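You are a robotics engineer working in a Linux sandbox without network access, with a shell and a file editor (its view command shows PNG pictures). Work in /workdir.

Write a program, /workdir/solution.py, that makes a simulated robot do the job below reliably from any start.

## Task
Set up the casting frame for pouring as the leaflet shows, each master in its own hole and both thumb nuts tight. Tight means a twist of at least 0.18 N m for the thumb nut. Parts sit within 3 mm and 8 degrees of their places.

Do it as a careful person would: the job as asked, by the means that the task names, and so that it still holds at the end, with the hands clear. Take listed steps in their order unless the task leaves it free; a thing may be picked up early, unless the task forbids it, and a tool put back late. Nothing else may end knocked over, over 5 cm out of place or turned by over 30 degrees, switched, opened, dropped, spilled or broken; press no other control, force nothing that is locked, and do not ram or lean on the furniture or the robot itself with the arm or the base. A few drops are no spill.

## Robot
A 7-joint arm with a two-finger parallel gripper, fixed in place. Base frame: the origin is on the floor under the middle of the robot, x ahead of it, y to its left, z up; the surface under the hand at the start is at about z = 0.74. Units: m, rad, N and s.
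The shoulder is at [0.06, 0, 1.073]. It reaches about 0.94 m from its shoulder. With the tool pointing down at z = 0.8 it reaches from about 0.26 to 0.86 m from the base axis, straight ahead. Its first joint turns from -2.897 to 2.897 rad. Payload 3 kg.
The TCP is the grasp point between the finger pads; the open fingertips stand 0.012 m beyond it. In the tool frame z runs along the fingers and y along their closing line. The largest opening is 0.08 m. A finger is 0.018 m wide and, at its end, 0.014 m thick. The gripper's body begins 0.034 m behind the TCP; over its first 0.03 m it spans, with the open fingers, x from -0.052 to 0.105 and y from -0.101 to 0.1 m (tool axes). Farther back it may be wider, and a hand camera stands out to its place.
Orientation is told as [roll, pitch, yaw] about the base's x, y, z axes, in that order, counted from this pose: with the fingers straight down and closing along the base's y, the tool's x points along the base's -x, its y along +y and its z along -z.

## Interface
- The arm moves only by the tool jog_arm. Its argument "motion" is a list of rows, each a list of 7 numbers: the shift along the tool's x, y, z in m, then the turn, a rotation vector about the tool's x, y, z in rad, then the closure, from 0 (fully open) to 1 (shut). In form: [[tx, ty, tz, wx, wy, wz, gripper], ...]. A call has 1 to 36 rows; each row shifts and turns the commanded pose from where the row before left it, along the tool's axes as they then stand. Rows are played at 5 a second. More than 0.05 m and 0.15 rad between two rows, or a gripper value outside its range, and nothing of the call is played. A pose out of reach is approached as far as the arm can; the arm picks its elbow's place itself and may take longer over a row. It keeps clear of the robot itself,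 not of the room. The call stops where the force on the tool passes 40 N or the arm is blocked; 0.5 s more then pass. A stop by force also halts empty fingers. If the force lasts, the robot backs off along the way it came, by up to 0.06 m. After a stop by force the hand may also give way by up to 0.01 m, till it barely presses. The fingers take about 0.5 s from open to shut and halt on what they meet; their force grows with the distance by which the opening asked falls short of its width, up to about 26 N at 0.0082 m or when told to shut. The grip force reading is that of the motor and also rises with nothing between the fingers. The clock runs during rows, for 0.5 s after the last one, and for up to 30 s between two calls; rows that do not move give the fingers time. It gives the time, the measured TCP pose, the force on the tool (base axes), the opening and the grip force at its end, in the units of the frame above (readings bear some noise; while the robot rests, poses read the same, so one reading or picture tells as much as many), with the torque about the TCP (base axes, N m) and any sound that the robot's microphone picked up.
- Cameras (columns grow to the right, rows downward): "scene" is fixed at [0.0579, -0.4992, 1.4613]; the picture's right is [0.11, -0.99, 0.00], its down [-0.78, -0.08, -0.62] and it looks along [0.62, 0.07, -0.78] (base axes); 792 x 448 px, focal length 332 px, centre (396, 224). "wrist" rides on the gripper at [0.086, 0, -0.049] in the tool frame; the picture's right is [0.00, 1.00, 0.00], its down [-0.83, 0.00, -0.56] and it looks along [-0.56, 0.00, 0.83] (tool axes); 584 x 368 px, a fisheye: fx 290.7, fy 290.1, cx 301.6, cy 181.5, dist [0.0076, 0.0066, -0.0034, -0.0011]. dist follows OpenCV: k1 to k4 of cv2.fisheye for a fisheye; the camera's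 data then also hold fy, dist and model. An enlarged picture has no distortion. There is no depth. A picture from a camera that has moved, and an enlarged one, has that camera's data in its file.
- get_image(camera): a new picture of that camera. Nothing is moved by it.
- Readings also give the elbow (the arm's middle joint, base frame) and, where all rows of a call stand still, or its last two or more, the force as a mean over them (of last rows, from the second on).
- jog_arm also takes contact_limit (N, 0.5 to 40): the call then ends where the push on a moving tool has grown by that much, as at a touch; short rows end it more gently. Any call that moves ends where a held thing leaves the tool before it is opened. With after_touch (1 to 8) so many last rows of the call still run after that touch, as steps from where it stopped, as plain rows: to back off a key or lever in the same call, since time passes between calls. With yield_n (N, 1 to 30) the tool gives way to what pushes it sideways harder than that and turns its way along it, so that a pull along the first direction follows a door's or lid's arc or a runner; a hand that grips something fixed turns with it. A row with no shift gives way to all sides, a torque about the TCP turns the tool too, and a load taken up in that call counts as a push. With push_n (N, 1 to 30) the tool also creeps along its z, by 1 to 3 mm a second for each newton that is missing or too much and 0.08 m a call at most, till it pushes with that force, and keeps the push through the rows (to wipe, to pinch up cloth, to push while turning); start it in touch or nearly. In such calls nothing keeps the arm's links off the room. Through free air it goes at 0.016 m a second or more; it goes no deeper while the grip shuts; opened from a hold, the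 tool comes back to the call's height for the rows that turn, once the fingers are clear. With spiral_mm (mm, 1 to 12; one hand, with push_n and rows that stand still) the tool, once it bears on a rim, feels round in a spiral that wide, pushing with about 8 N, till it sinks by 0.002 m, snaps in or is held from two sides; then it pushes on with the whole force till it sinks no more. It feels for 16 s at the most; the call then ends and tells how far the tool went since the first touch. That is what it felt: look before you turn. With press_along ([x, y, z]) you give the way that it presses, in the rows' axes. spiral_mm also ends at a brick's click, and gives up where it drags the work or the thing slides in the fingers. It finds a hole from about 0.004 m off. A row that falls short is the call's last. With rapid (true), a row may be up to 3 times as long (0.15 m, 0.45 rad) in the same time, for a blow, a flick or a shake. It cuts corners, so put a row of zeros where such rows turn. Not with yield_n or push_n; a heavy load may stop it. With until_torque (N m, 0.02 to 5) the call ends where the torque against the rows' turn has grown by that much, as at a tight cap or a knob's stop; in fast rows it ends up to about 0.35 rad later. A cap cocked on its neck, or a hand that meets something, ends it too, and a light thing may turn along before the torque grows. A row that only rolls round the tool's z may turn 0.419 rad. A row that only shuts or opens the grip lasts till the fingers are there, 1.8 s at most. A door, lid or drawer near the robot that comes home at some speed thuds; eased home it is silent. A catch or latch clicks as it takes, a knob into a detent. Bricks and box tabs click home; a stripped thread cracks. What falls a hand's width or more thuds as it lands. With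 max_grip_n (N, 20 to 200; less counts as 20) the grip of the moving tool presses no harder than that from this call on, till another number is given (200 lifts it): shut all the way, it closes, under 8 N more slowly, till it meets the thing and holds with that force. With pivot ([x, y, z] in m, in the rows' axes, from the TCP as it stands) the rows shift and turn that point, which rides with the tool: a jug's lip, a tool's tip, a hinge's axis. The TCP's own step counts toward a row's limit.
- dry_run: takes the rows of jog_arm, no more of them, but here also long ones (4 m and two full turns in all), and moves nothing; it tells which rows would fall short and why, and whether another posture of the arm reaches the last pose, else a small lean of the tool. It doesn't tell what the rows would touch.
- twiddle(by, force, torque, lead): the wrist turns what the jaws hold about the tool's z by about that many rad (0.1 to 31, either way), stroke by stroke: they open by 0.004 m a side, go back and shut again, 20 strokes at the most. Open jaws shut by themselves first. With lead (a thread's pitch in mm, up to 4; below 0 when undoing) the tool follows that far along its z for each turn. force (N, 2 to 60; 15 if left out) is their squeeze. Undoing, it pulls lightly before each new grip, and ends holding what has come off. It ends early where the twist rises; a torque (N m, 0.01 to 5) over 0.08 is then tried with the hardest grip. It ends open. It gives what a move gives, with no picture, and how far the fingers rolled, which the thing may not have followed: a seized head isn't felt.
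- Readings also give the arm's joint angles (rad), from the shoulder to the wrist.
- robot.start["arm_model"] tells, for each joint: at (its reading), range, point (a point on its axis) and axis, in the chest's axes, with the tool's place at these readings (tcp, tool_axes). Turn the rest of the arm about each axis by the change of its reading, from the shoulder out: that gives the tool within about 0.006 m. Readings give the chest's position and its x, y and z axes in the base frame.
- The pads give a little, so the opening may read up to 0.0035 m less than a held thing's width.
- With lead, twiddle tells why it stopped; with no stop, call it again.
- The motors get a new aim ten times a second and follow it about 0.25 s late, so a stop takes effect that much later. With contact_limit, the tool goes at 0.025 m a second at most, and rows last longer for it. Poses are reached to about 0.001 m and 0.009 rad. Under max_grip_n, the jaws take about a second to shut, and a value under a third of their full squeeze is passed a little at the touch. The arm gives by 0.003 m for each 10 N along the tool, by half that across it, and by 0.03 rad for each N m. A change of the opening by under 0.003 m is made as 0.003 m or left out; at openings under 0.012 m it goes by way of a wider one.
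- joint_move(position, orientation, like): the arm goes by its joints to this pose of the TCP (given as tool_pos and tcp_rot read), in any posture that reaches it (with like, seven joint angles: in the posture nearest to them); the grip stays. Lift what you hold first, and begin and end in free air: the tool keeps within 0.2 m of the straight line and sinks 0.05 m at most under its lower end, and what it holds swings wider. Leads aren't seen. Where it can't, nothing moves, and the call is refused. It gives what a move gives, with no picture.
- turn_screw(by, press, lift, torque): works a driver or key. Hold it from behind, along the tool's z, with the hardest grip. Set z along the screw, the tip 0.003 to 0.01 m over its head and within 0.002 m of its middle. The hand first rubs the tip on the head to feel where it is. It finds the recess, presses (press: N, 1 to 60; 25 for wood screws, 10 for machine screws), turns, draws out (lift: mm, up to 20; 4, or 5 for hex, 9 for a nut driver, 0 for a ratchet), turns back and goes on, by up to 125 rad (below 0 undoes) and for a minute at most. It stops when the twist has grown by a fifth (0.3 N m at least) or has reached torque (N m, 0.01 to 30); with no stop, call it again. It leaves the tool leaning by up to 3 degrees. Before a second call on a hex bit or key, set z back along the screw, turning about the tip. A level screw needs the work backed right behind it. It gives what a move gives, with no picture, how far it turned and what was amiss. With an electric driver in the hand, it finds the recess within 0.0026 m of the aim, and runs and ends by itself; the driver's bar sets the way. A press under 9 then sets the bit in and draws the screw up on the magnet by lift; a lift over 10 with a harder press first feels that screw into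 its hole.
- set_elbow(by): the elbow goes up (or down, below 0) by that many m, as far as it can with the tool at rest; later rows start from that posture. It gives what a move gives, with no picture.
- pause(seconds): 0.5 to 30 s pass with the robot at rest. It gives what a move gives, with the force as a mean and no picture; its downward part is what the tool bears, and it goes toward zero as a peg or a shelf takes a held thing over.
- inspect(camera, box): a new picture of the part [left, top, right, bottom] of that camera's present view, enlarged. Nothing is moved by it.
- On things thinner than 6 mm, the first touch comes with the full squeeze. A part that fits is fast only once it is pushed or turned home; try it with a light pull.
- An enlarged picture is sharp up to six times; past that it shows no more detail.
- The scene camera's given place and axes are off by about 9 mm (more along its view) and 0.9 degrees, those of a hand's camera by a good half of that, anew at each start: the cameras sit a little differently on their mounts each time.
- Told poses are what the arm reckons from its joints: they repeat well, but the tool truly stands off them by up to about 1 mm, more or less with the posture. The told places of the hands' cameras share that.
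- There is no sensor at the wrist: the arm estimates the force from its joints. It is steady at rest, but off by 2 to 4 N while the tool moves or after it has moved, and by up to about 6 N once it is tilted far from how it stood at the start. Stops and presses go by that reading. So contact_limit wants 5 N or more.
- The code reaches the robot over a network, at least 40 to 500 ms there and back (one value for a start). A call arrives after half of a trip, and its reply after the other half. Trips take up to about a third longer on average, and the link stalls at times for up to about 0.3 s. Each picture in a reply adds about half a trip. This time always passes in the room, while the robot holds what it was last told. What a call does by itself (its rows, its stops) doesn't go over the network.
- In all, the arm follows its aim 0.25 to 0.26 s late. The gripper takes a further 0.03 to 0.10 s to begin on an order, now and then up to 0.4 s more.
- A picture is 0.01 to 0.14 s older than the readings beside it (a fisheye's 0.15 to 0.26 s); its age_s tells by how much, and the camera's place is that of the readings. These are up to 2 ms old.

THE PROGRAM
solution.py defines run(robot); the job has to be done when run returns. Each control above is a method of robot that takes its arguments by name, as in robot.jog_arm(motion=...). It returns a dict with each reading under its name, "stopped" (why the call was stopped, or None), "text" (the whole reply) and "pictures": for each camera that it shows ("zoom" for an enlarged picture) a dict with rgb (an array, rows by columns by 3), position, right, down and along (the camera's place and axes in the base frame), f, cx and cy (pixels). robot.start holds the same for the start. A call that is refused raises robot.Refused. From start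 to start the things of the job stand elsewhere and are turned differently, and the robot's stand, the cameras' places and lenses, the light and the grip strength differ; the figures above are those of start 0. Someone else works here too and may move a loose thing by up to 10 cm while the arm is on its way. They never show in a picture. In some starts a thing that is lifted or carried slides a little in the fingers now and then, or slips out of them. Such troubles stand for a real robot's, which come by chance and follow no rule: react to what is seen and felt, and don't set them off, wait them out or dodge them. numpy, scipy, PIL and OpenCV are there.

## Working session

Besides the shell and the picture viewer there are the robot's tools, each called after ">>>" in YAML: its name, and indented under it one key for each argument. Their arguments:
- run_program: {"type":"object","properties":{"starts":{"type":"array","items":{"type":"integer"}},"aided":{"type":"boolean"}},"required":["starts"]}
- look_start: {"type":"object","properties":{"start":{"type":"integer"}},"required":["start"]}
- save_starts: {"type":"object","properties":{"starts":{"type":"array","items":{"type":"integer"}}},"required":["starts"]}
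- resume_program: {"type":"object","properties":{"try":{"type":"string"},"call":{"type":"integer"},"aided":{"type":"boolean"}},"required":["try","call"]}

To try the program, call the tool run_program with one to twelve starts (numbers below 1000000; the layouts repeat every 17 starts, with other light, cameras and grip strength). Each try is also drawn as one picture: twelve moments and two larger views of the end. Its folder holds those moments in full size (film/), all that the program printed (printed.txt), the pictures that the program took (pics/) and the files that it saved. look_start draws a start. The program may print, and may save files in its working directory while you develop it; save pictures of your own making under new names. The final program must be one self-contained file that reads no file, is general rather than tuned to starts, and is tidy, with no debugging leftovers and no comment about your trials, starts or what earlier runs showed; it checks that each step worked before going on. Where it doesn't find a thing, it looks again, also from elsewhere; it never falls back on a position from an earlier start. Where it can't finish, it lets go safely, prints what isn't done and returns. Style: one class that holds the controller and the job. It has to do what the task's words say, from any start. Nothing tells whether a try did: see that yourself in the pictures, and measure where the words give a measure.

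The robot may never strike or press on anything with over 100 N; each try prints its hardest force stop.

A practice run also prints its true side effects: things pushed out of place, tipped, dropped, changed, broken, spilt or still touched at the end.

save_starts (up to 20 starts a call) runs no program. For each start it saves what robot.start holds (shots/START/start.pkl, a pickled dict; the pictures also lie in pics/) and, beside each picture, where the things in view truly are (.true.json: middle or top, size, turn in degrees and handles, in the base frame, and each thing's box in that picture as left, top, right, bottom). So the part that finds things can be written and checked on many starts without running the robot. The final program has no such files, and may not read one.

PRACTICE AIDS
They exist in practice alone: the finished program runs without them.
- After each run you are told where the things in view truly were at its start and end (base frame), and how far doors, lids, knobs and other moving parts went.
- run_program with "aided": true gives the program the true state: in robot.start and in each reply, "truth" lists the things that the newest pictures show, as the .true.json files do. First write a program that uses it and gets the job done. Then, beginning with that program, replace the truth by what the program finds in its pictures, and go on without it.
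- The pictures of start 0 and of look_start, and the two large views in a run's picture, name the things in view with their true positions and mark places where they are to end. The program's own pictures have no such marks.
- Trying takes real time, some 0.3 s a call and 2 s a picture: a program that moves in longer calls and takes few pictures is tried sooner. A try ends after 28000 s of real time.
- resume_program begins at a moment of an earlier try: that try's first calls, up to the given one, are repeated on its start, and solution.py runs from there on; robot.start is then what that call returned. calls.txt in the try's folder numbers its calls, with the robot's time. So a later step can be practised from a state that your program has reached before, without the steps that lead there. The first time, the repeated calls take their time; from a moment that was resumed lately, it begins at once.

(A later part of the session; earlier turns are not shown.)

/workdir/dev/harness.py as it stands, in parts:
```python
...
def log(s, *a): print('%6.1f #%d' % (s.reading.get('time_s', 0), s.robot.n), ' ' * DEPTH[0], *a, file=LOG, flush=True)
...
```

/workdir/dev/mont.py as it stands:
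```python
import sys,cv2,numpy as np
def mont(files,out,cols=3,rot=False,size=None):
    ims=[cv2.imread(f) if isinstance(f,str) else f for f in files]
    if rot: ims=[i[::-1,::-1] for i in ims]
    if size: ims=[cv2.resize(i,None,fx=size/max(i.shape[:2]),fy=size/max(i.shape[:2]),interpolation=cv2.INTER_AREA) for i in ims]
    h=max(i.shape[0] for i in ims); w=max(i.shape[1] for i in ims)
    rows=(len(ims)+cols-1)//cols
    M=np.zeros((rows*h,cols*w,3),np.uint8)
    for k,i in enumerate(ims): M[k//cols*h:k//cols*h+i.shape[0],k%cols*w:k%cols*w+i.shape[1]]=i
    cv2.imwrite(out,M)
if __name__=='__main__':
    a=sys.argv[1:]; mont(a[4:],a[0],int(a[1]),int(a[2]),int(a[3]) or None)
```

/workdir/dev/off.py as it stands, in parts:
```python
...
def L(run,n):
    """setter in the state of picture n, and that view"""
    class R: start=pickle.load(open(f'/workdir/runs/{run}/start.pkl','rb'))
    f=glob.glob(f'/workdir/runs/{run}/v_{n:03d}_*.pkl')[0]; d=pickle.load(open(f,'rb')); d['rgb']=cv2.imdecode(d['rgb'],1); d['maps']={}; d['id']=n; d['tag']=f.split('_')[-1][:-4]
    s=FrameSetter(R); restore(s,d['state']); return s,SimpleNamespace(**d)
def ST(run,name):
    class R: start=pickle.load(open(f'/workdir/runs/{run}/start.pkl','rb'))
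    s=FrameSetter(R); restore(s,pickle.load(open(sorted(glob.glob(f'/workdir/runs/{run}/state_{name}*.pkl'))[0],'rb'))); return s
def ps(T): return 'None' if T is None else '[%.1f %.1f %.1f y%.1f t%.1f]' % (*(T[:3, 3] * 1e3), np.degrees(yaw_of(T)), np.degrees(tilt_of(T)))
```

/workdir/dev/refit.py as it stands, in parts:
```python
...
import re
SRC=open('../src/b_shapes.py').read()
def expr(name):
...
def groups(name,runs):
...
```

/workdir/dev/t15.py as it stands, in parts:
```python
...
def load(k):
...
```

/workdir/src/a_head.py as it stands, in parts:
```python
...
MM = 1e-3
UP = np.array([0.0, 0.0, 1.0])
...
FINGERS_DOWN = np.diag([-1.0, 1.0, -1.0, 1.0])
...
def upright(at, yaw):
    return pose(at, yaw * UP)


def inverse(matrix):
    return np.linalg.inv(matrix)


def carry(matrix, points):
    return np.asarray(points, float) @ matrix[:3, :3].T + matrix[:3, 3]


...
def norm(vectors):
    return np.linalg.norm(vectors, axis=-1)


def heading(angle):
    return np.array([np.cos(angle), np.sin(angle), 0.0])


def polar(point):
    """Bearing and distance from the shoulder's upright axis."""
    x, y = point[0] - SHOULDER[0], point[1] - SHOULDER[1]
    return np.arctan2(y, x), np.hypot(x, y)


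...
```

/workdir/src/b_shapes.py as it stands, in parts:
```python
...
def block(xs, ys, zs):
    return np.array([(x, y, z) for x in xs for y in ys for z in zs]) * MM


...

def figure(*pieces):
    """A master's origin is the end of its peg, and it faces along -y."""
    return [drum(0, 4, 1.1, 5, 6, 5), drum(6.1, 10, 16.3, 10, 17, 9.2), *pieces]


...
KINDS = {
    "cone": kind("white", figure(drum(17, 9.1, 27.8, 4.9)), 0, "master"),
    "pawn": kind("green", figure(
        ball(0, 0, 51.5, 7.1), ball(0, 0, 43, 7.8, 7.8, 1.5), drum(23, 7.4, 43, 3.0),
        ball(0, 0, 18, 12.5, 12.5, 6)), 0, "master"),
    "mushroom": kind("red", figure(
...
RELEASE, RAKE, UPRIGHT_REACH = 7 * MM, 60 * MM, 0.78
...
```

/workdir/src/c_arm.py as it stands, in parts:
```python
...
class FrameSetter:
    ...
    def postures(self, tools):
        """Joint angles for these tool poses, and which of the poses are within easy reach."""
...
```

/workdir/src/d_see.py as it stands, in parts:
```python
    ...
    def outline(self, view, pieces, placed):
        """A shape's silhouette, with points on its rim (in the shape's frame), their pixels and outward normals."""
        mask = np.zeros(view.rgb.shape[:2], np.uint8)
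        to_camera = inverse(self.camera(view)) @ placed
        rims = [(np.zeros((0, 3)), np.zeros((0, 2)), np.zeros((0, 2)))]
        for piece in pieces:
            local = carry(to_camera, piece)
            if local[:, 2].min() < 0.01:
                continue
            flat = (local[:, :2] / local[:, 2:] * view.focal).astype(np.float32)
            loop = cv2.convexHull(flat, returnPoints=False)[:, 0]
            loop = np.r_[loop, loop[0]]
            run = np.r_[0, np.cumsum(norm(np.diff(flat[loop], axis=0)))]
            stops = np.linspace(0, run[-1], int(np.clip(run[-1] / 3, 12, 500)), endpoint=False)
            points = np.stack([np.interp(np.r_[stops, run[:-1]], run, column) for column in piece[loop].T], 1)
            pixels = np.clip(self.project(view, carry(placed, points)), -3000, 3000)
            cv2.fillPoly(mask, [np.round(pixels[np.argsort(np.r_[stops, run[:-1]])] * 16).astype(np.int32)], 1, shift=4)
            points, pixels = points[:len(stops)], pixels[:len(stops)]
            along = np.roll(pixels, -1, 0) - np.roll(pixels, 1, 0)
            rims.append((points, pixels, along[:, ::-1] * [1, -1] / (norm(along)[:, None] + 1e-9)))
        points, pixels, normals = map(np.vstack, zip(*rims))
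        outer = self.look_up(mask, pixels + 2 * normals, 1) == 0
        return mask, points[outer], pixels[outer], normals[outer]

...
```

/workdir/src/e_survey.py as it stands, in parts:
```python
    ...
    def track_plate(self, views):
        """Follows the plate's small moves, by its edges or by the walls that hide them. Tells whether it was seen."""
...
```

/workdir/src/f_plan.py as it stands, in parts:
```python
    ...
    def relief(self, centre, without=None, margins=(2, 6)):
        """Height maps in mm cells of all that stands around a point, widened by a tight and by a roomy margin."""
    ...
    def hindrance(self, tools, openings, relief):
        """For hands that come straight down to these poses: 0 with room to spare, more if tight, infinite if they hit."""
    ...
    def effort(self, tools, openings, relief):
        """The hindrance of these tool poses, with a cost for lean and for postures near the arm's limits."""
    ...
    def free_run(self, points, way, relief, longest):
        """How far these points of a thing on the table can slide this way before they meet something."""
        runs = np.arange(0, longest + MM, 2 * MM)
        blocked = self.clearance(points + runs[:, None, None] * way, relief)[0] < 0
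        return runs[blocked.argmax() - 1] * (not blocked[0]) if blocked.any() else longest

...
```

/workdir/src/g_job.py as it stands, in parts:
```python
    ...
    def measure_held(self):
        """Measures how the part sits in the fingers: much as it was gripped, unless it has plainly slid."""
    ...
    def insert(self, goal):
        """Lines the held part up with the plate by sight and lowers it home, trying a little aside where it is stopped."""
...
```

View /workdir/m0.png

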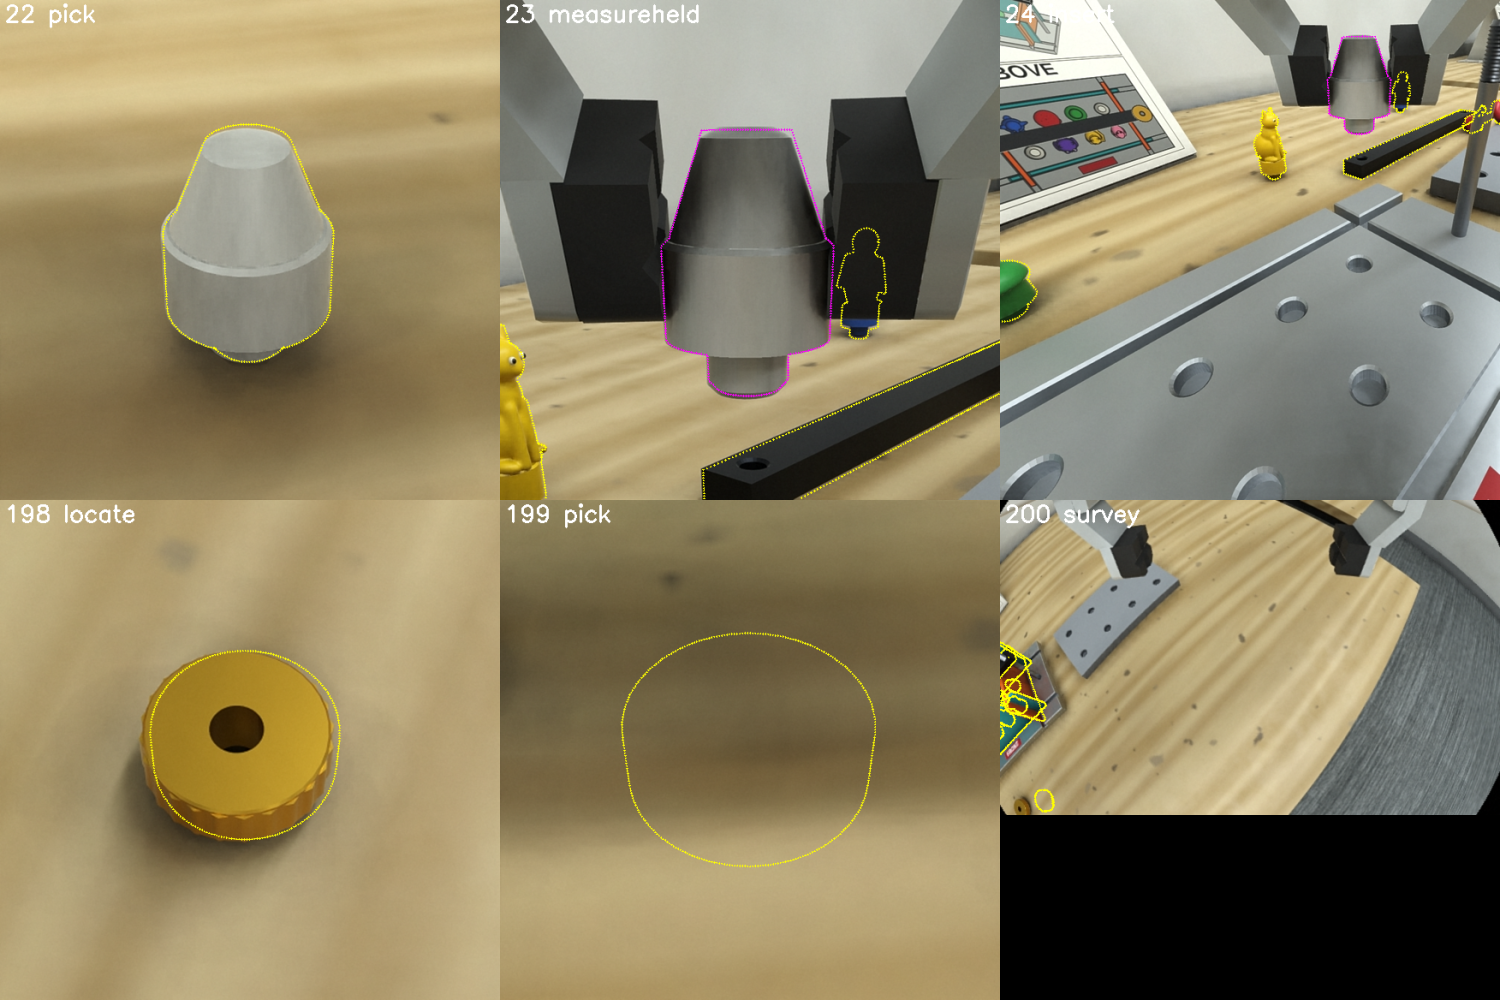

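View /workdir/m.png

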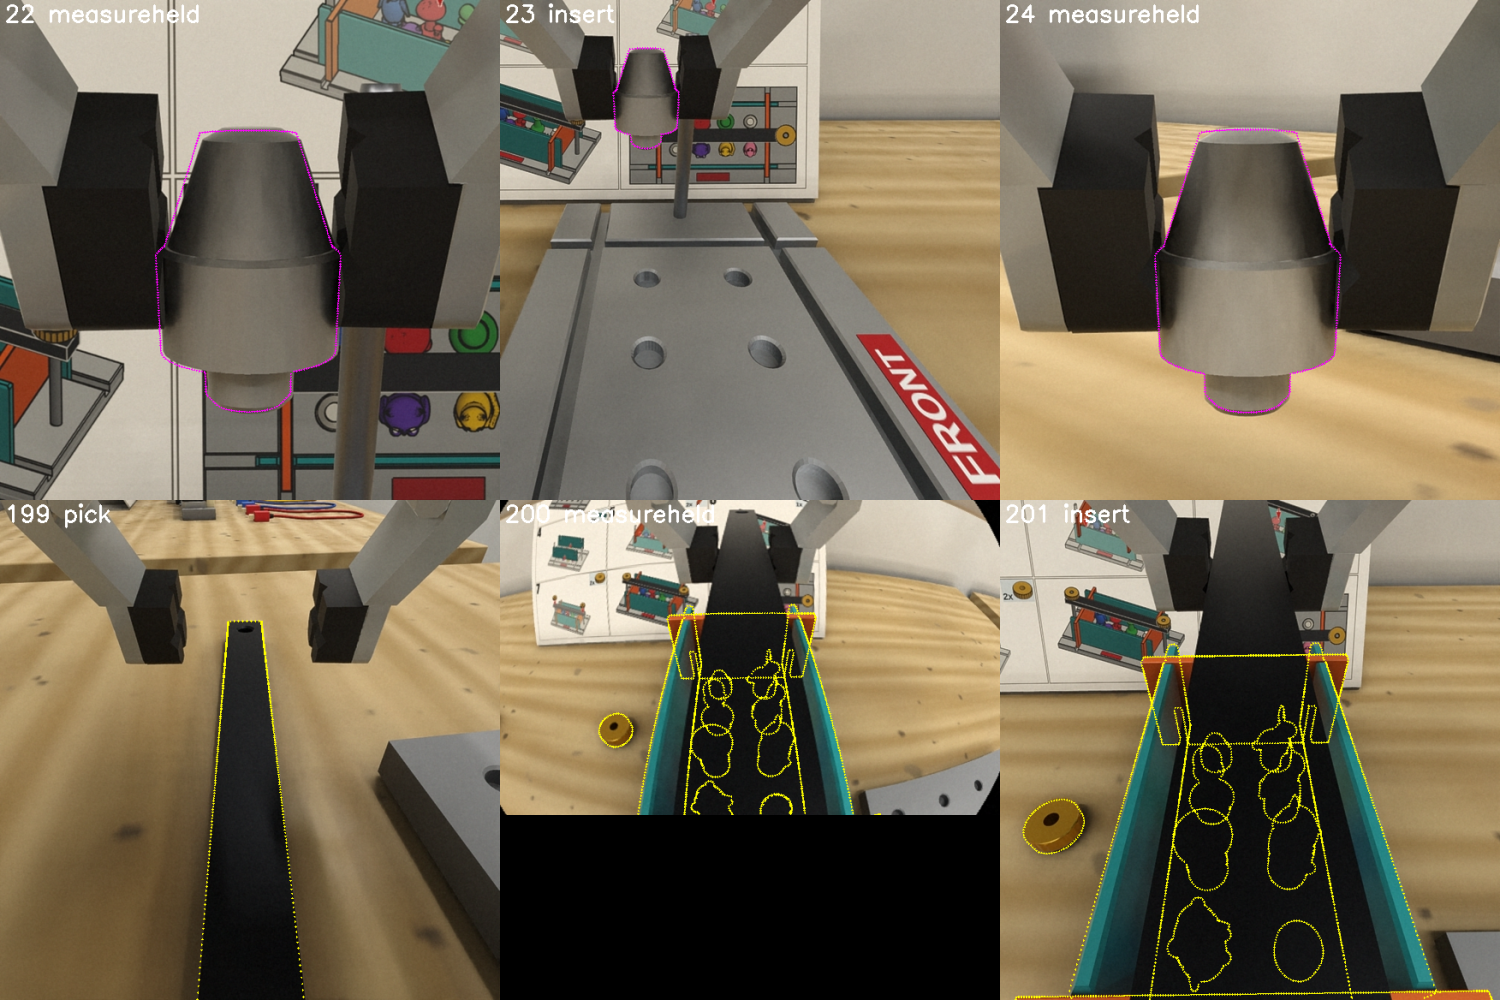

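```bash
cd /workdir && python3 - <<'E'
import sys; sys.path.insert(0,'/workdir/dev'); from ed import *
sub('d_see.py','''            local = carry(to_camera, piece)
            if local[:, 2].min() < 0.01:
                continue
            flat =''','''            piece = before_lens(piece, carry(to_camera, piece)[:, 2] - 0.01)
            if len(piece) < 4:
                continue
            local = carry(to_camera, piece)
            flat =''')
sub('d_see.py','''np.cumsum(norm(np.diff(flat[loop], axis=0)))]''','''np.cumsum(norm(np.diff(local[loop] / norm(local[loop])[:, None], axis=0)))] * view.focal[0]''')
sub('b_shapes.py','''def figure(*pieces):''','''def before_lens(piece, depths):
    """What is left of a convex piece where its corners' depths are positive."""
    front = depths > 0
    shares = depths[front, None] / (depths[front, None] - depths[~front])
    cuts = piece[front, None] + shares[..., None] * (piece[~front] - piece[front, None])
    return np.vstack([piece[front], cuts.reshape(-1, 3)])


def figure(*pieces):''')
E
cd dev && cat > t26.py <<'E'
from off import *
for run,n in ('016_start1',24),('016_start2',23),('016_start2',201):
    s,v=L(run,n); p0=s.plate.copy(); print(run,n,s.track_plate([v]),ps(inverse(p0)@s.plate))
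s,v=L('016_start2',200)
s.snap=lambda *a:v; s.reading=dict(s.reading); s.tool=lambda: v.tool; b=s.in_hand.copy()
of=s.fit
def fit(*a,**k):
    r=of(*a,**k); print(r[1], ps(inverse(a[3])@r[0])); return r
s.fit=fit
s.measure_held(); print(ps(inverse(b)@s.in_hand))
E
python3 t26.py; sed -n 425,470p ../runs/016_start2/log.txt | cut -c1-220
```

```text
016_start1 24 True [-0.7 0.3 0.0 y0.3 t0.0]
016_start2 23 True [1.1 -0.0 0.0 y0.1 t0.0]
016_start2 201 True [0.3 -0.1 0.0 y-0.0 t0.0]
0.900071398857276 [0.0 0.3 -0.0 y-0.1 t0.2]
[0.0 0.3 -0.0 y-0.1 t0.2]
1332.2 #754  ===== thumb nut move 0 13 real 1123
1344.2 #760  fit_anew v238 [574.1 28.1 740.0 y6.5 t0.0] 0.78
1344.2 #760  plan_placing at [ 0.3  0.  14. ] pitch 0 w 29.9 goal [645.7 -118.0 832.7 y-0.0 t0.0]
1350.0 #763  fit v241 0.91 moved [0.1 -0.4 0.1 y-0.0 t0.0]
1356.0 #767  lower False miss [-0.8 -0.  -0. ]
1359.9 #770  pick width 29.2 force [-1.7, 1.3, -1.8] [-0.4 -0.  13.9] [-0.   0.2 -0.1]
1363.0 #772  fit v242 0.95 moved [-0.0 -0.3 0.2 y0.2 t0.2]
1363.0 #772  measure_held [-0.4 -0.3 13.8] [0.1 0.  0.1] TRUE d[0.7 0.1 0.2] tilt 0 vs 0
1363.0 #773  fit v243 0.85 moved [0.3 -0.0 -0.1 y-0.1 t0.0]
1369.3 #777  lower False miss [-0.7 -0.1  0.6]
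1369.3 #778  fit v244 0.97 moved [-0.0 -0.3 0.2 y0.1 t0.2]
1369.3 #778  measure_held [-0.4 -0.3 13.8] [0.1 0.  0. ] TRUE d[ 0.2 -0.2  0.3] tilt 0 vs 0
1369.3 #779  fit v245 0.90 moved [-0.1 -0.2 -0.2 y-0.0 t0.0]
1372.3 #781  lower False miss [ 0.5 -0.2 -0.3]
1374.6 #782       ! jog_arm stopped in row 8: the force on the tool changed by as much a force: [-0.9, 0.1, 0.5] wrist_torque: [-0.07, -0.35, 0.14] width: 0.029
1375.4 #783  rise 11.7
1377.9 #785  lower False miss [0.4 0.4 0.2]
1377.9 #786  fit v246 0.99 moved [1.1 -0.3 0.3 y-0.1 t2.8]
1377.9 #786  measure_held [-1.6 -0.3 13.7] [-0.1 -2.6 -0.2] TRUE d[-0.   0.6  0.3] tilt 3 vs 3
1377.9 #787  fit v247 0.90 moved [-0.1 0.0 -0.2 y-0.1 t0.0]
1380.8 #789  lower False miss [ 0.1 -0.5  0. ]
1383.6 #790       ! jog_arm stopped in row 10: the force on the tool changed by as much  force: [-0.7, 1.4, 1.7] wrist_torque: [-0.41, -0.23, 0.08] width: 0.0286
1383.6 #790  insert [1.3 -0.4 8.5 y0.0 t0.2]
1387.3 #793  ===== thumb nut move 1 13 real 1175
1396.9 #799  fit_anew v248 [648.6 -118.2 840.4 y-13.3 t0.7] 0.86
1396.9 #799  is_home True [2.7 0.3 7.7 y-0.0 t0.7]
1396.9 #799  ===== thumb nut move 0 14 real 1183
1410.0 #805  fit_anew v251 [443.9 305.9 740.1 y7.5 t0.0] 0.90
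1410.0 #805  plan_parking thumb nut at [-0.  -0.1 16.9] pitch 0 w 30.0 goal [428.0 450.0 739.9 y30.0 t0.0]
1416.2 #808  fit v254 0.92 moved [0.1 0.2 0.1 y0.0 t0.0]
1421.9 #812  lower False miss [-0.3  0.2  0.2]
1426.1 #815  pick width 29.0 force [-0.5, 0.6, -2.1] [-0.1  0.  17.1] [ -0.1   0.  -45.2]
1429.8 #817  fit v255 0.99 moved [0.2 -0.2 0.1 y0.0 t0.2]
1429.8 #817  measure_held [-0.  -0.3 17. ] [  0.   -0.  -45.1] TRUE d[0.1 0.6 0.2] tilt 0 vs 0
1435.3 #821  lower False miss [-0.3  0.2  0.1]
1437.4 #822       ! jog_arm stopped in row 7: the force on the tool changed by as much a force: [-0.8, 1.2, 0.1] wrist_torque: [-0.37, -0.06, 0.18] width: 0.029
1442.4 #825  set_down 
1442.4 #825  ===== thumb nut move 1 14 real 1212
1452.6 #831  fit_anew v256 [427.7 450.1 740.0 y28.5 t0.0] 0.86
1452.6 #831  plan_parking thumb nut at [ 0.3  0.  17. ] pitch 0 w 29.9 goal [444.0 306.0 739.9 y60.0 t0.0]
1458.6 #834  fit v259 0.92 moved [0.1 0.1 0.1 y0.0 t0.0]
1464.5 #838  lower False miss [-0.5  0.1  0.1]
1468.6 #841  pick width 29.3 force [-0.5, 1.5, -2.2] [-0.1  0.  17.1] [ 0.2 -0.2  0. ]
1472.2 #843  fit v260 0.99 moved [0.1 -0.2 0.1 y0.1 t0.1]
1472.2 #843  measure_held [-0.1 -0.2 17. ] [ 0.3 -0.2  0.2] TRUE d[ 0.1  0.4 -0.2] tilt 0 vs 0
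1477.7 #847  lower False miss [ 0.4 -0.1 -0.1]
```

```bash
cd /workdir/dev && cat > t27.py <<'E'
from off import *
s=ST('016_start2','0805')
print('plate',ps(s.plate),'drawn',s.plate_drawn)
near, far = sorted(carry(s.plate, block((-106, 106), (0,), (92,))), key=lambda stud: polar(stud)[1])
print(polar(near),polar(far))
p=s.parts[14]; place=s.plate@p.place
for dz in (0,8,14,17):
  tools=np.array([upright(place[:3,3]+dz*MM*UP,y)@FINGERS_DOWN for y in np.radians(np.arange(0,360,30))])
  a,ok=s.postures(tools); print(dz,ok, s.hindrance(tools,np.full(12,.037),s.relief(place[:3,3],p)), s.effort(tools,np.full(12,.037),s.relief(place[:3,3],p)))
print(a[0]); print(ps(s.leaflet))
E
python3 t27.py; grep -n "review\|mushroom" ../runs/016_start2/log.txt | cut -c1-200
```

```text
plate [754.8 -118.3 739.9 y-0.2 t0.0] drawn 0.0
(np.float64(-0.1975844437842025), np.float64(0.6005292447923308)) (np.float64(-0.14715498604017374), np.float64(0.8095934250125942))
0 [False False False False False False False False False False False False] [ 0. inf inf inf inf inf  0. inf inf inf inf inf] [inf inf inf inf inf inf inf inf inf inf inf inf]
8 [False False False False False False False False False False False False] [ 0. inf inf inf inf inf  0. inf inf inf inf inf] [inf inf inf inf inf inf inf inf inf inf inf inf]
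14 [False False False False False False False False False False False False] [0.   0.31 0.31 0.31 0.3  0.3  0.   0.31 0.31 0.31 0.3  0.3 ] [inf inf inf inf inf inf inf inf inf inf inf inf]
17 [False False False False False False False False False False False False] [0. 0. 0. 0. 0. 0. 0. 0. 0. 0. 0. 0.] [inf inf inf inf inf inf inf inf inf inf inf inf]
[-0.15  1.26  0.    0.68 -0.    1.26 -0.15]
[902.1 -12.5 740.0 y-89.9 t0.0]
50: 245.3 #124  ===== mushroom move 0 1 real 226
65: 295.8 #155  ===== mushroom move 1 1 real 264
205: 738.5 #417  ===== review
223: 748.4 #423  review []
264: 867.6 #497  ===== review
286: 876.4 #503  review []
324:1017.7 #577  ===== review
348:1026.9 #583  review []
397:1250.5 #710  ===== review
407:1259.0 #716  review ['mushroom']
408:1259.0 #716  ===== mushroom move 2 1 real 1076
411:1269.3 #722  plan_parking mushroom None
422:1319.0 #748  ===== mushroom move 3 1 real 1114
```

```bash
cd /workdir/dev && cat > t27.py <<'E'
from off import *
import os
for f in sorted(glob.glob('/workdir/runs/016_start2/state_*_advance.pkl')):
    s=ST('016_start2',os.path.basename(f)[6:-4]); self=s
    near, far = sorted(carry(self.plate, block((-106, 106), (0,), (92,))), key=lambda stud: polar(stud)[1])
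    way = (near - far) / norm(near - far)
    rim = carry(self.plate, block(np.sign(way @ self.plate[:3, 0]) * np.array([134]), np.arange(-70, 71, 2), (8,)))
    wanted = (polar(far)[1] - UPRIGHT_REACH) / max(-way @ heading(polar(far)[0]), 0.3)
    run = self.free_run(rim, way, self.relief(near), min(wanted, 40 * MM - self.plate_drawn))
    tool = upright(near - 22 * MM * way, np.arctan2(way[0], -way[1])) @ FINGERS_DOWN
    tools = np.array([tool, tool @ upright((0, 0, 0), np.pi)])
    costs = self.effort(tools, np.zeros(2), self.relief(near))
    print(f[-18:], wanted, run, costs, sum(p.done for p in s.parts))
    if sum(p.done for p in s.parts) in (0,8):
        o,m=s.relief(near); im=np.clip((m[0]-s.table)*2000,0,255).astype(np.uint8); im=cv2.cvtColor(im,cv2.COLOR_GRAY2BGR)
        for q in rim: cv2.circle(im,tuple(map(int,(q-o)[:2]*1e3)),1,(0,0,255),-1)
        cv2.imwrite('../m%d.png'%(sum(p.done for p in s.parts)>0),im)
E
python3 t27.py; python3 -c "
import cv2,numpy as np
cv2.imwrite('/workdir/m.png',np.hstack([cv2.imread('/workdir/m0.png'),cv2.imread('/workdir/m1.png')]))"
```

```text
e_0036_advance.pkl 0.028274377297830906 0.028274377297830906 [inf inf] 0
e_0087_advance.pkl 0.027929700120791795 0.027929700120791795 [inf inf] 0
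e_0118_advance.pkl 0.029657373071436795 0.029657373071436795 [inf inf] 0
e_0124_advance.pkl 0.029657373071436795 0.029657373071436795 [inf inf] 1
e_0155_advance.pkl 0.02958356767417611 0.02958356767417611 [inf inf] 1
e_0161_advance.pkl 0.02958356767417611 0.02958356767417611 [inf inf] 2
e_0192_advance.pkl 0.029434687803733216 0.029434687803733216 [inf inf] 2
e_0198_advance.pkl 0.029434687803733216 0.029434687803733216 [inf inf] 3
e_0229_advance.pkl 0.029792698521170446 0.029792698521170446 [inf inf] 3
e_0235_advance.pkl 0.029792698521170446 0.029792698521170446 [inf inf] 4
e_0266_advance.pkl 0.03011951242305009 0.03011951242305009 [inf inf] 4
e_0272_advance.pkl 0.03011951242305009 0.03011951242305009 [inf inf] 5
e_0298_advance.pkl 0.03011951242305009 0.03011951242305009 [inf inf] 5
e_0329_advance.pkl 0.029664251850500253 0.029664251850500253 [inf inf] 5
e_0335_advance.pkl 0.029664251850500253 0.029664251850500253 [inf inf] 6
e_0366_advance.pkl 0.030334403280284347 0.030334403280284347 [inf inf] 6
e_0372_advance.pkl 0.030334403280284347 0.030334403280284347 [inf inf] 7
e_0411_advance.pkl 0.030371812013246804 0.030371812013246804 [inf inf] 7
e_0423_advance.pkl 0.029640834254428157 0.029640834254428157 [inf inf] 8
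e_0454_advance.pkl 0.02981329055681904 0.02981329055681904 [inf inf] 8
e_0460_advance.pkl 0.02981329055681904 0.02981329055681904 [inf inf] 9
e_0491_advance.pkl 0.030040550643969762 0.030040550643969762 [inf inf] 9
e_0503_advance.pkl 0.029697021499528402 0.029697021499528402 [inf inf] 10
e_0534_advance.pkl 0.02944978508626298 0.02944978508626298 [inf inf] 10
e_0540_advance.pkl 0.02944978508626298 0.02944978508626298 [inf inf] 11
e_0571_advance.pkl 0.02942978121770999 0.02942978121770999 [inf inf] 11
e_0583_advance.pkl 0.03004872364014488 0.03004872364014488 [inf inf] 12
e_0622_advance.pkl 0.029613099005148462 0.029613099005148462 [inf inf] 12
e_0673_advance.pkl 0.029689830362453627 0.029689830362453627 [inf inf] 12
e_0704_advance.pkl 0.03012969969289076 0.03012969969289076 [inf inf] 12
e_0716_advance.pkl 0.029711587049383648 0.029711587049383648 [inf inf] 12
e_0748_advance.pkl 0.029711587049383648 0.029711587049383648 [inf inf] 12
e_0754_advance.pkl 0.029711587049383648 0.029711587049383648 [inf inf] 13
e_0793_advance.pkl 0.02989980914169747 0.02989980914169747 [inf inf] 13
e_0799_advance.pkl 0.02989980914169747 0.02989980914169747 [inf inf] 14
e_0825_advance.pkl 0.02989980914169747 0.02989980914169747 [inf inf] 14
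e_0851_advance.pkl 0.02989980914169747 0.02989980914169747 [inf inf] 14
e_0877_advance.pkl 0.02989980914169747 0.02989980914169747 [inf inf] 14
e_0903_advance.pkl 0.02989980914169747 0.02989980914169747 [inf inf] 14
e_0929_advance.pkl 0.02989980914169747 0.02989980914169747 [inf inf] 14
e_0955_advance.pkl 0.02989980914169747 0.02989980914169747 [inf inf] 14
e_0981_advance.pkl 0.02989980914169747 0.02989980914169747 [inf inf] 14
e_1007_advance.pkl 0.02989980914169747 0.02989980914169747 [inf inf] 14
e_1033_advance.pkl 0.02989980914169747 0.02989980914169747 [inf inf] 14
```

View /workdir/m.png

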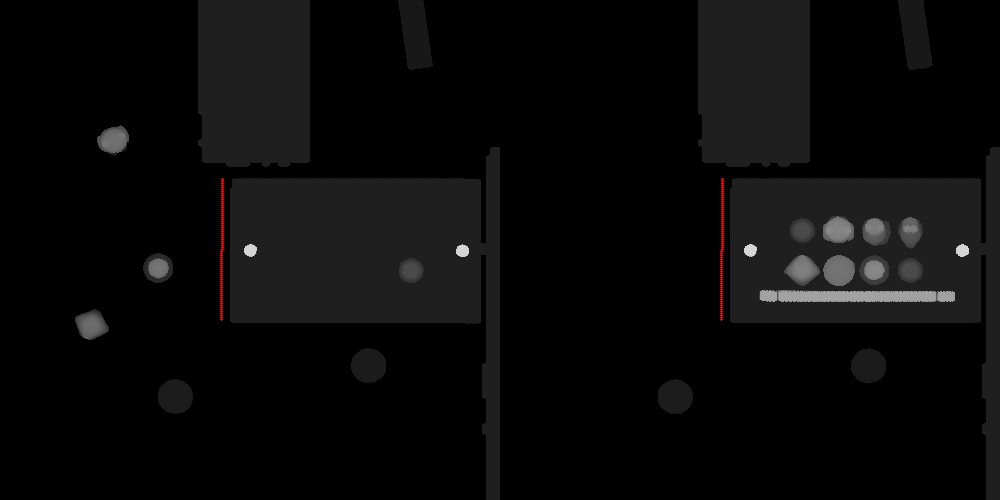

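```bash
cd /workdir/dev && grep -n " rake " ../runs/*/log.txt | cut -c1-200; cat > t28.py <<'E'
from off import *
import json
for d in sorted(glob.glob('/workdir/shots/*'),key=lambda d:(int(d.split('/')[-1])%17,int(d.split('/')[-1]))):
    fs=glob.glob(d+'/pics/*scene*.true.json')+glob.glob(d+'/*scene*.true.json')
    T=json.load(open(fs[0])); T=T if isinstance(T,list) else T.get('things',T)
    t=[t for t in T if t['name']=='casting plate'][0]
    P=upright(t['centre'],np.radians(t['yaw']))
    print(int(d.split('/')[-1])%17,d.split('/')[-1],t['centre'],t['yaw'],[round(polar(q)[1],3) for q in carry(P,block((-106,106),(0,),(0,)))])
E
python3 t28.py
```

```text
../runs/016_start2/log.txt:352:1064.8 #599  rake [826.8 -407.8 758.0 y171.7 t35.0] pull [-54.4   7.9   0. ] force [-0.4, 0.8, -0.3]
0 0 [0.638, -0.043, 0.794] -88.0 [np.float64(0.578), np.float64(0.6)]
1 1 [0.633, -0.095, 0.794] -99.0 [np.float64(0.59), np.float64(0.591)]
2 2 [0.754, -0.118, 0.794] 0.0 [np.float64(0.6), np.float64(0.809)]
2 53 [0.754, -0.118, 0.794] 0.0 [np.float64(0.6), np.float64(0.809)]
2 70 [0.754, -0.118, 0.794] 0.0 [np.float64(0.6), np.float64(0.809)]
2 87 [0.754, -0.118, 0.794] 0.0 [np.float64(0.6), np.float64(0.809)]
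2 104 [0.754, -0.118, 0.794] 0.0 [np.float64(0.6), np.float64(0.809)]
3 3 [0.615, -0.086, 0.794] -95.0 [np.float64(0.565), np.float64(0.578)]
4 4 [0.703, 0.005, 0.794] 91.0 [np.float64(0.653), np.float64(0.651)]
5 5 [0.662, 0.012, 0.794] -90.0 [np.float64(0.613), np.float64(0.609)]
6 6 [0.667, -0.075, 0.794] -91.0 [np.float64(0.61), np.float64(0.632)]
7 7 [0.656, -0.209, 0.794] -94.0 [np.float64(0.612), np.float64(0.667)]
7 41 [0.656, -0.209, 0.794] -94.0 [np.float64(0.612), np.float64(0.667)]
7 58 [0.656, -0.209, 0.794] -94.0 [np.float64(0.612), np.float64(0.667)]
7 75 [0.656, -0.209, 0.794] -94.0 [np.float64(0.612), np.float64(0.667)]
7 92 [0.656, -0.209, 0.794] -94.0 [np.float64(0.612), np.float64(0.667)]
7 109 [0.656, -0.209, 0.794] -94.0 [np.float64(0.612), np.float64(0.667)]
7 126 [0.656, -0.209, 0.794] -94.0 [np.float64(0.612), np.float64(0.667)]
7 143 [0.656, -0.209, 0.794] -94.0 [np.float64(0.612), np.float64(0.667)]
7 160 [0.656, -0.209, 0.794] -94.0 [np.float64(0.612), np.float64(0.667)]
8 8 [0.532, 0.5, 0.794] -42.0 [np.float64(0.693), np.float64(0.698)]
9 9 [0.7, -0.129, 0.794] -86.0 [np.float64(0.633), np.float64(0.689)]
10 10 [0.66, 0.015, 0.794] -90.0 [np.float64(0.612), np.float64(0.607)]
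11 11 [0.65, 0.17, 0.794] -93.0 [np.float64(0.656), np.float64(0.588)]
12 12 [0.646, -0.008, 0.794] -82.0 [np.float64(0.579), np.float64(0.611)]
13 13 [0.676, -0.02, 0.794] 1.0 [np.float64(0.51), np.float64(0.722)]
14 14 [0.67, -0.035, 0.794] -89.0 [np.float64(0.612), np.float64(0.628)]
15 15 [0.625, -0.065, 0.794] -9.0 [np.float64(0.463), np.float64(0.675)]
16 16 [0.464, 0.54, 0.794] -38.0 [np.float64(0.685), np.float64(0.68)]
```

```bash
cd /workdir/dev && cat > t29.py <<'E'
from off import *
import re,collections
res=collections.defaultdict(list)
for run in sys.argv[1:]:
    for line in open(f'/workdir/runs/{run}/log.txt'):
        m=re.search(r'===== (\w+) move',line)
        if m: name=m.group(1)
        elif '=====' in line: name=None
        m=re.search(r'fit_anew v(\d+) \[(\S+) (\S+) (\S+) y(\S+) t(\S+)\] (\S+)',line)
        if m and name in KINDS and KINDS[name].turns==1:
            n=int(m.group(1)); s,v=L(run,n+1); x,y,z,yaw,t,sc=map(float,m.groups()[1:])
            T=[q for q in (v.truth or []) if name in q['name']]
            if T and t<8 and np.hypot(T[0]['centre'][0]-x/1e3,T[0]['centre'][1]-y/1e3)<.02:
                pl=[q for q in v.truth if 'casting plate'==q['name']]
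                res[name].append((run,n,'home' if z>745 else 'table',round((yaw-T[0]['yaw']+180)%360-180,1),sc, round((T[0]['yaw']-pl[0]['yaw']+180)%360-180) if pl and z>745 else ''))
for k,v in res.items():
    print(k,'mean',np.round(np.median([r[3] for r in v]),1)); print('   ',' '.join('%s%s:%.1f(%s)'%(r[0][-1],r[2][0],r[3],r[5]) for r in v))
E
python3 t29.py 016_start0 016_start1 016_start2 016_start3 015_start0 015_start3 013_start0 013_start3 012_start1 012_start16 012_start2 012_start4 012_start7 012_start8
```

```text
mushroom mean 1.7
    0t:1.8() 0h:2.3(-2) 1h:2.2(2) 2t:1.2() 2h:1.2(0) 2h:76.5(0) 2h:-3.4(0) 3t:1.7() 3h:1.7(-5)
penguin mean 0.0
    0t:0.4() 0t:-0.6() 0h:0.0(0) 1t:0.6() 1t:-0.3() 1h:-0.2(1) 2t:0.1() 2h:-1.0(1) 3t:1.3()
rabbit mean 0.1
    0t:0.4() 0h:0.1(1) 1t:0.3() 1h:-0.1(0) 2t:-0.2() 2t:0.0() 2h:0.2(-1)
owl mean 0.0
    0t:-1.1() 0h:0.2(0) 1t:0.2() 1h:0.1(0) 2t:-0.1() 2h:-0.7(-1)
```

```bash
cd /workdir && awk '/===== tighten_nuts/{f=1} f' runs/016_start0/log.txt | grep -v "  fit v\|lower False" | cut -c1-250 | head -64; grep -c "" runs/016_start0/calls.txt; ls runs/016_start1/state_*tighten*
```

```text
2046.4 #1505  ===== tighten_nuts
2051.8 #1509  sight_nut [-1.1 -3.0 8.2 y-0.0 t0.2] TRUE [('casti', 0.74, 0, -88.0), ('clamp', 0.821, 0, -88.0), ('thumb', 0.84, 0, 8.0), ('thumb', 0.84, 0, 63.0)]
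2056.8 #1514  sight_nut [-1.0 -3.1 8.0 y-0.0 t0.3] TRUE [('casti', 0.74, 0, -88.0), ('clamp', 0.821, 0, -88.0), ('thumb', 0.84, 0, 8.0), ('thumb', 0.84, 0, 63.0)]
2110.0 #1516       ! twiddle  force: [-0.9, -0.1, -1.3] wrist_torque: [0.28, -0.06, -0.1] width: 0.0455 fingers rolled: 12.008
2111.2 #1517  turn_nut 12.0 False tool [0.8 0.2 13.2 y38.2 t0.8]
2111.2 #1518  sight_nut [-1.2 -3.7 5.6 y-0.0 t0.5] TRUE [('casti', 0.74, 0, -88.0), ('clamp', 0.821, 0, -88.0), ('thumb', 0.84, 0, 8.0), ('thumb', 0.838, 0, 96.0)]
2153.8 #1520       ! twiddle  force: [-0.1, -0.3, -0.3] wrist_torque: [0.42, -0.06, -0.07] width: 0.0455 fingers rolled: 12.008
2155.1 #1521  turn_nut 12.0 False tool [0.4 0.7 12.9 y-109.2 t0.4]
2155.1 #1522  sight_nut [-0.6 -2.3 3.2 y0.0 t0.3] TRUE [('casti', 0.74, 0, -88.0), ('clamp', 0.821, 0, -88.0), ('thumb', 0.84, 0, 8.0), ('thumb', 0.836, 0, 128.0)]
2204.5 #1524       ! twiddle  force: [0.1, -0.7, -0.8] wrist_torque: [0.3, -0.04, -0.2] width: 0.0455 fingers rolled: 9.913
2205.7 #1525  turn_nut 9.9 False tool [-1.0 -0.9 14.9 y42.1 t1.3]
2205.7 #1526  sight_nut [-2.7 -3.4 1.1 y-0.0 t0.3] TRUE [('casti', 0.74, 0, -87.0), ('clamp', 0.821, 0, -87.0), ('thumb', 0.84, 0, 9.0), ('thumb', 0.834, 0, -80.0)]
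2212.1 #1531  sight_nut [-0.7 3.8 8.0 y0.0 t0.3] TRUE [('casti', 0.74, 0, -87.0), ('clamp', 0.821, 0, -87.0), ('thumb', 0.84, 0, 9.0), ('thumb', 0.834, 0, -80.0)]
2217.3 #1536  sight_nut [-0.5 3.7 7.8 y0.0 t0.6] TRUE [('casti', 0.74, 0, -87.0), ('clamp', 0.821, 0, -87.0), ('thumb', 0.84, 0, 9.0), ('thumb', 0.834, 0, -80.0)]
2268.0 #1538       ! twiddle  force: [-0.5, 0.4, -0.7] wrist_torque: [0.21, -0.06, -0.16] width: 0.0451 fingers rolled: 12.008
2268.8 #1539  turn_nut 12.0 False tool [0.2 -0.4 14.7 y18.0 t0.3]
2268.8 #1540  sight_nut [-0.8 3.1 5.2 y0.0 t0.2] TRUE [('casti', 0.74, 0, -88.0), ('clamp', 0.821, 0, -88.0), ('thumb', 0.838, 0, 40.0), ('thumb', 0.834, 0, -80.0)]
2311.3 #1542       ! twiddle  force: [0.2, 0.2, -0.2] wrist_torque: [0.12, 0.14, 0.04] width: 0.0451 fingers rolled: 12.008
2312.6 #1543  turn_nut 12.0 False tool [0.6 0.8 13.6 y-129.4 t0.5]
2312.6 #1544  sight_nut [0.2 4.2 3.1 y-0.0 t0.2] TRUE [('casti', 0.74, 0, -88.0), ('clamp', 0.821, 0, -88.0), ('thumb', 0.835, 0, 72.0), ('thumb', 0.834, 0, -80.0)]
2353.2 #1546       ! twiddle  force: [0.3, -0.2, 0.3] wrist_torque: [0.25, 0.01, -0.12] width: 0.0451 fingers rolled: 9.547
2354.0 #1547  turn_nut 9.6 False tool [-0.6 -0.5 13.7 y-137.5 t0.5]
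2354.0 #1548  sight_nut [0.4 4.3 1.3 y-0.0 t0.3] TRUE [('casti', 0.74, 0, -88.0), ('clamp', 0.821, 0, -88.0), ('thumb', 0.834, 0, -116.0), ('thumb', 0.834, 0, -80.0)]
2362.6 #1553  sight_nut [-2.9 -2.3 1.3 y-0.0 t0.4] TRUE [('casti', 0.74, 0, -88.0), ('clamp', 0.821, 0, -88.0), ('thumb', 0.834, 0, -116.0), ('thumb', 0.834, 0, -80.0)]
2384.6 #1558       ! twiddle  force: [-0.1, -0.7, 0.3] wrist_torque: [0.24, -0.1, -0.14] width: 0.0453 fingers rolled: 3.002
2385.8 #1559  turn_nut 3.0 False tool [0.9 0.2 15.3 y-46.3 t0.7]
2390.7 #1563  sight_nut [-1.4 4.0 1.2 y0.0 t0.1] TRUE [('casti', 0.74, 0, -88.0), ('clamp', 0.821, 0, -88.0), ('thumb', 0.834, 0, -116.0), ('thumb', 0.833, 0, 110.0)]
2411.8 #1568       ! twiddle  force: [0.7, -0.5, -0.1] wrist_torque: [0.17, 0.0, -0.16] width: 0.0449 fingers rolled: 3.002
2413.1 #1569  turn_nut 3.0 False tool [0.5 0.2 15.7 y-65.7 t0.6]
2418.8 #1573  sight_nut [-3.2 -2.3 1.1 y-0.0 t0.5] TRUE [('casti', 0.74, 0, -88.0), ('clamp', 0.821, 0, -88.0), ('thumb', 0.833, 0, 70.0), ('thumb', 0.833, 0, 110.0)]
2450.9 #1578       ! twiddle  force: [0.6, 0.4, -0.4] wrist_torque: [0.29, 0.2, -0.03] width: 0.0442 fingers rolled: 3.002
2452.1 #1579  turn_nut 3.0 False tool [0.8 -0.1 17.2 y-44.2 t0.7]
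2457.0 #1583  sight_nut [-1.7 4.4 0.6 y0.0 t0.5] TRUE [('casti', 0.74, 0, -88.0), ('clamp', 0.821, 0, -88.0), ('thumb', 0.833, 0, 70.0), ('thumb', 0.833, 0, 37.0)]
2478.6 #1588       ! twiddle  force: [-0.9, 0.7, -0.3] wrist_torque: [0.13, 0.05, -0.22] width: 0.046 fingers rolled: 3.002
2479.4 #1589  turn_nut 3.0 False tool [0.5 0.5 16.4 y-66.5 t0.5]
2485.1 #1593  sight_nut [-3.2 -2.3 0.7 y-0.0 t0.5] TRUE [('casti', 0.74, 0, -88.0), ('clamp', 0.821, 0, -88.0), ('thumb', 0.833, 0, -25.0), ('thumb', 0.833, 0, 37.0)]
2509.6 #1598       ! twiddle  force: [1.6, 0.4, -0.6] wrist_torque: [0.07, 0.21, -0.15] width: 0.0462 fingers rolled: 3.002
2510.3 #1599  turn_nut 3.0 False tool [1.2 -0.2 16.2 y-45.4 t0.5]
2515.0 #1603  sight_nut [-1.8 4.6 0.3 y0.0 t0.4] TRUE [('casti', 0.74, 0, -88.0), ('clamp', 0.821, 0, -88.0), ('thumb', 0.833, 0, -25.0), ('thumb', 0.833, 0, 37.0)]
2539.6 #1608       ! twiddle  force: [-0.4, 0.7, 0.2] wrist_torque: [0.01, -0.11, -0.14] width: 0.0447 fingers rolled: 3.002
2540.8 #1609  turn_nut 3.0 False tool [1.0 -0.3 16.1 y-65.7 t0.7]
2546.7 #1613  sight_nut [-3.1 -2.1 0.7 y-0.0 t0.4] TRUE [('casti', 0.74, 0, -88.0), ('clamp', 0.821, 0, -88.0), ('thumb', 0.833, 0, -33.0), ('thumb', 0.833, 0, 37.0)]
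2578.2 #1618       ! twiddle  force: [-0.6, 0.3, -0.8] wrist_torque: [0.0, 0.1, -0.23] width: 0.0462 fingers rolled: 3.002
2579.0 #1619  turn_nut 3.0 False tool [0.2 0.3 16.1 y-44.6 t0.5]
2583.7 #1623  sight_nut [-1.9 4.2 0.3 y0.0 t0.5] TRUE [('casti', 0.74, 0, -88.0), ('clamp', 0.821, 0, -88.0), ('thumb', 0.833, 0, -33.0), ('thumb', 0.833, 0, 37.0)]
2614.0 #1628       ! twiddle  force: [-0.1, 0.3, -0.3] wrist_torque: [0.25, -0.02, -0.18] width: 0.0447 fingers rolled: 3.002
2615.3 #1629  turn_nut 3.0 False tool [1.1 -1.1 16.4 y-65.1 t0.8]
2621.0 #1633  sight_nut [-3.1 -2.1 0.7 y-0.0 t0.4] TRUE [('casti', 0.74, 0, -88.0), ('clamp', 0.821, 0, -88.0), ('thumb', 0.833, 0, -36.0), ('thumb', 0.833, 0, 37.0)]
2643.8 #1638       ! twiddle  force: [-0.3, 0.2, -0.5] wrist_torque: [0.22, -0.05, -0.09] width: 0.0453 fingers rolled: 3.002
2645.1 #1639  turn_nut 3.0 False tool [0.7 0.2 15.6 y-45.7 t0.5]
2649.7 #1643  sight_nut [-2.3 4.6 0.4 y0.0 t0.4] TRUE [('casti', 0.74, 0, -88.0), ('clamp', 0.821, 0, -88.0), ('thumb', 0.833, 0, -36.0), ('thumb', 0.833, 0, 37.0)]
2684.3 #1648       ! twiddle the twist at the wrist rose to the torque asked for force: [0.5, 0.1, -0.6] wrist_torque: [0.12, 0.1, -0.06] width: 0.0458 fingers rolled: 1.204
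2685.6 #1649  turn_nut 3.0 True tool [1.1 -1.3 16.2 y-85.9 t0.3]
2691.9 #1653  sight_nut [-3.3 -2.4 1.0 y-0.0 t0.4] TRUE [('casti', 0.74, 0, -88.0), ('clamp', 0.821, 0, -88.0), ('thumb', 0.833, 0, -41.0), ('thumb', 0.833, 0, 37.0)]
2714.9 #1658       ! twiddle  force: [-0.9, -0.3, -0.5] wrist_torque: [0.15, 0.03, -0.07] width: 0.0453 fingers rolled: 3.002
2715.7 #1659  turn_nut 3.0 False tool [0.6 -0.0 16.5 y-46.1 t0.4]
2720.6 #1663  sight_nut [-2.5 3.9 0.4 y0.0 t0.4] TRUE [('casti', 0.74, 0, -88.0), ('clamp', 0.821, 0, -88.0), ('thumb', 0.833, 0, -41.0), ('thumb', 0.833, 0, 37.0)]
2750.9 #1668       ! twiddle  force: [-0.5, 0.7, -0.9] wrist_torque: [0.05, 0.0, -0.18] width: 0.0453 fingers rolled: 3.002
2751.7 #1669  turn_nut 3.0 False tool [0.5 0.0 17.1 y-65.9 t0.7]
2757.4 #1673  sight_nut [-3.2 -2.4 0.6 y-0.0 t0.5] TRUE [('casti', 0.74, 0, -88.0), ('clamp', 0.821, 0, -88.0), ('thumb', 0.833, 0, -42.0), ('thumb', 0.833, 0, 37.0)]
2780.6 #1678       ! twiddle  force: [-0.1, 0.3, -0.5] wrist_torque: [0.04, 0.06, -0.01] width: 0.0462 fingers rolled: 3.002
2781.3 #1679  turn_nut 3.0 False tool [1.1 -0.4 15.1 y-45.8 t0.6]
2786.2 #1683  sight_nut [-2.7 3.9 0.6 y0.0 t0.4] TRUE [('casti', 0.74, 0, -88.0), ('clamp', 0.821, 0, -88.0), ('thumb', 0.833, 0, -42.0), ('thumb', 0.833, 0, 37.0)]
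2809.8 #1688       ! twiddle  force: [0.0, 0.5, -0.7] wrist_torque: [0.1, -0.01, 0.07] width: 0.0453 fingers rolled: 3.002
1732
runs/016_start1/state_1080_tighten_nuts.pkl
runs/016_start1/state_1169_tighten_nuts.pkl
runs/016_start1/state_1391_tighten_nuts.pkl
```

```bash
cd /workdir && grep -n "twiddle" runs/016_start1/calls.txt | head -30 | cut -c1-330; grep -h "twiddle" runs/016_start*/log.txt | cut -c20-90 | sed 's/[0-9]\+/N/g' | cut -c1-70 | sort | uniq -c | sort -rn | head
```

```text
1091:1091 1885.4 s twiddle
1095:1095 1930.6 s twiddle
1099:1099 1980.8 s twiddle
1113:1113 2046.6 s twiddle
1117:1117 2089.4 s twiddle
1121:1121 2139.5 s twiddle
1133:1133 2171.7 s twiddle
1143:1143 2211.3 s twiddle
1198:1198 2311.0 s twiddle
1208:1208 2343.0 s twiddle
1218:1218 2374.7 s twiddle
1228:1228 2414.8 s twiddle
1238:1238 2446.1 s twiddle
1248:1248 2485.3 s twiddle
1258:1258 2517.2 s twiddle
1268:1268 2542.7 s twiddle
1278:1278 2579.5 s twiddle
1288:1288 2617.5 s twiddle
1298:1298 2647.2 s twiddle
1308:1308 2673.8 s twiddle
1318:1318 2711.8 s twiddle
1328:1328 2750.5 s twiddle
1338:1338 2783.4 s twiddle
1348:1348 2816.2 s twiddle
1358:1358 2855.7 s twiddle
1368:1368 2909.9 s twiddle
1420:1420 3010.2 s twiddle
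1430:1430 3042.9 s twiddle
1440:1440 3084.2 s twiddle
1450:1450 3124.9 s twiddle
     10 ! twiddle the twist at the wrist rose to the torque asked for force: [
      7 ! twiddle  force: [-N.N, N.N, -N.N] wrist_torque: [N.N, N.N, -N.N] w
      7 ! twiddle  force: [-N.N, N.N, -N.N] wrist_torque: [N.N, -N.N, -N.N] 
      5 ! twiddle  force: [-N.N, N.N, -N.N] wrist_torque: [-N.N, -N.N, -N.N]
      4 ! twiddle  force: [-N.N, N.N, -N.N] wrist_torque: [N.N, -N.N, -N.N] w
      3 ! twiddle  force: [N.N, N.N, -N.N] wrist_torque: [N.N, N.N, -N.N] wi
      3 ! twiddle  force: [N.N, -N.N, -N.N] wrist_torque: [N.N, N.N, -N.N] w
      2 ! twiddle  force: [N.N, N.N, -N.N] wrist_torque: [N.N, -N.N, -N.N] w
      2 ! twiddle  force: [-N.N, N.N, -N.N] wrist_torque: [N.N, N.N, -N.N] wid
      2 ! twiddle  force: [-N.N, N.N, -N.N] wrist_torque: [-N.N, N.N, -N.N] w
```

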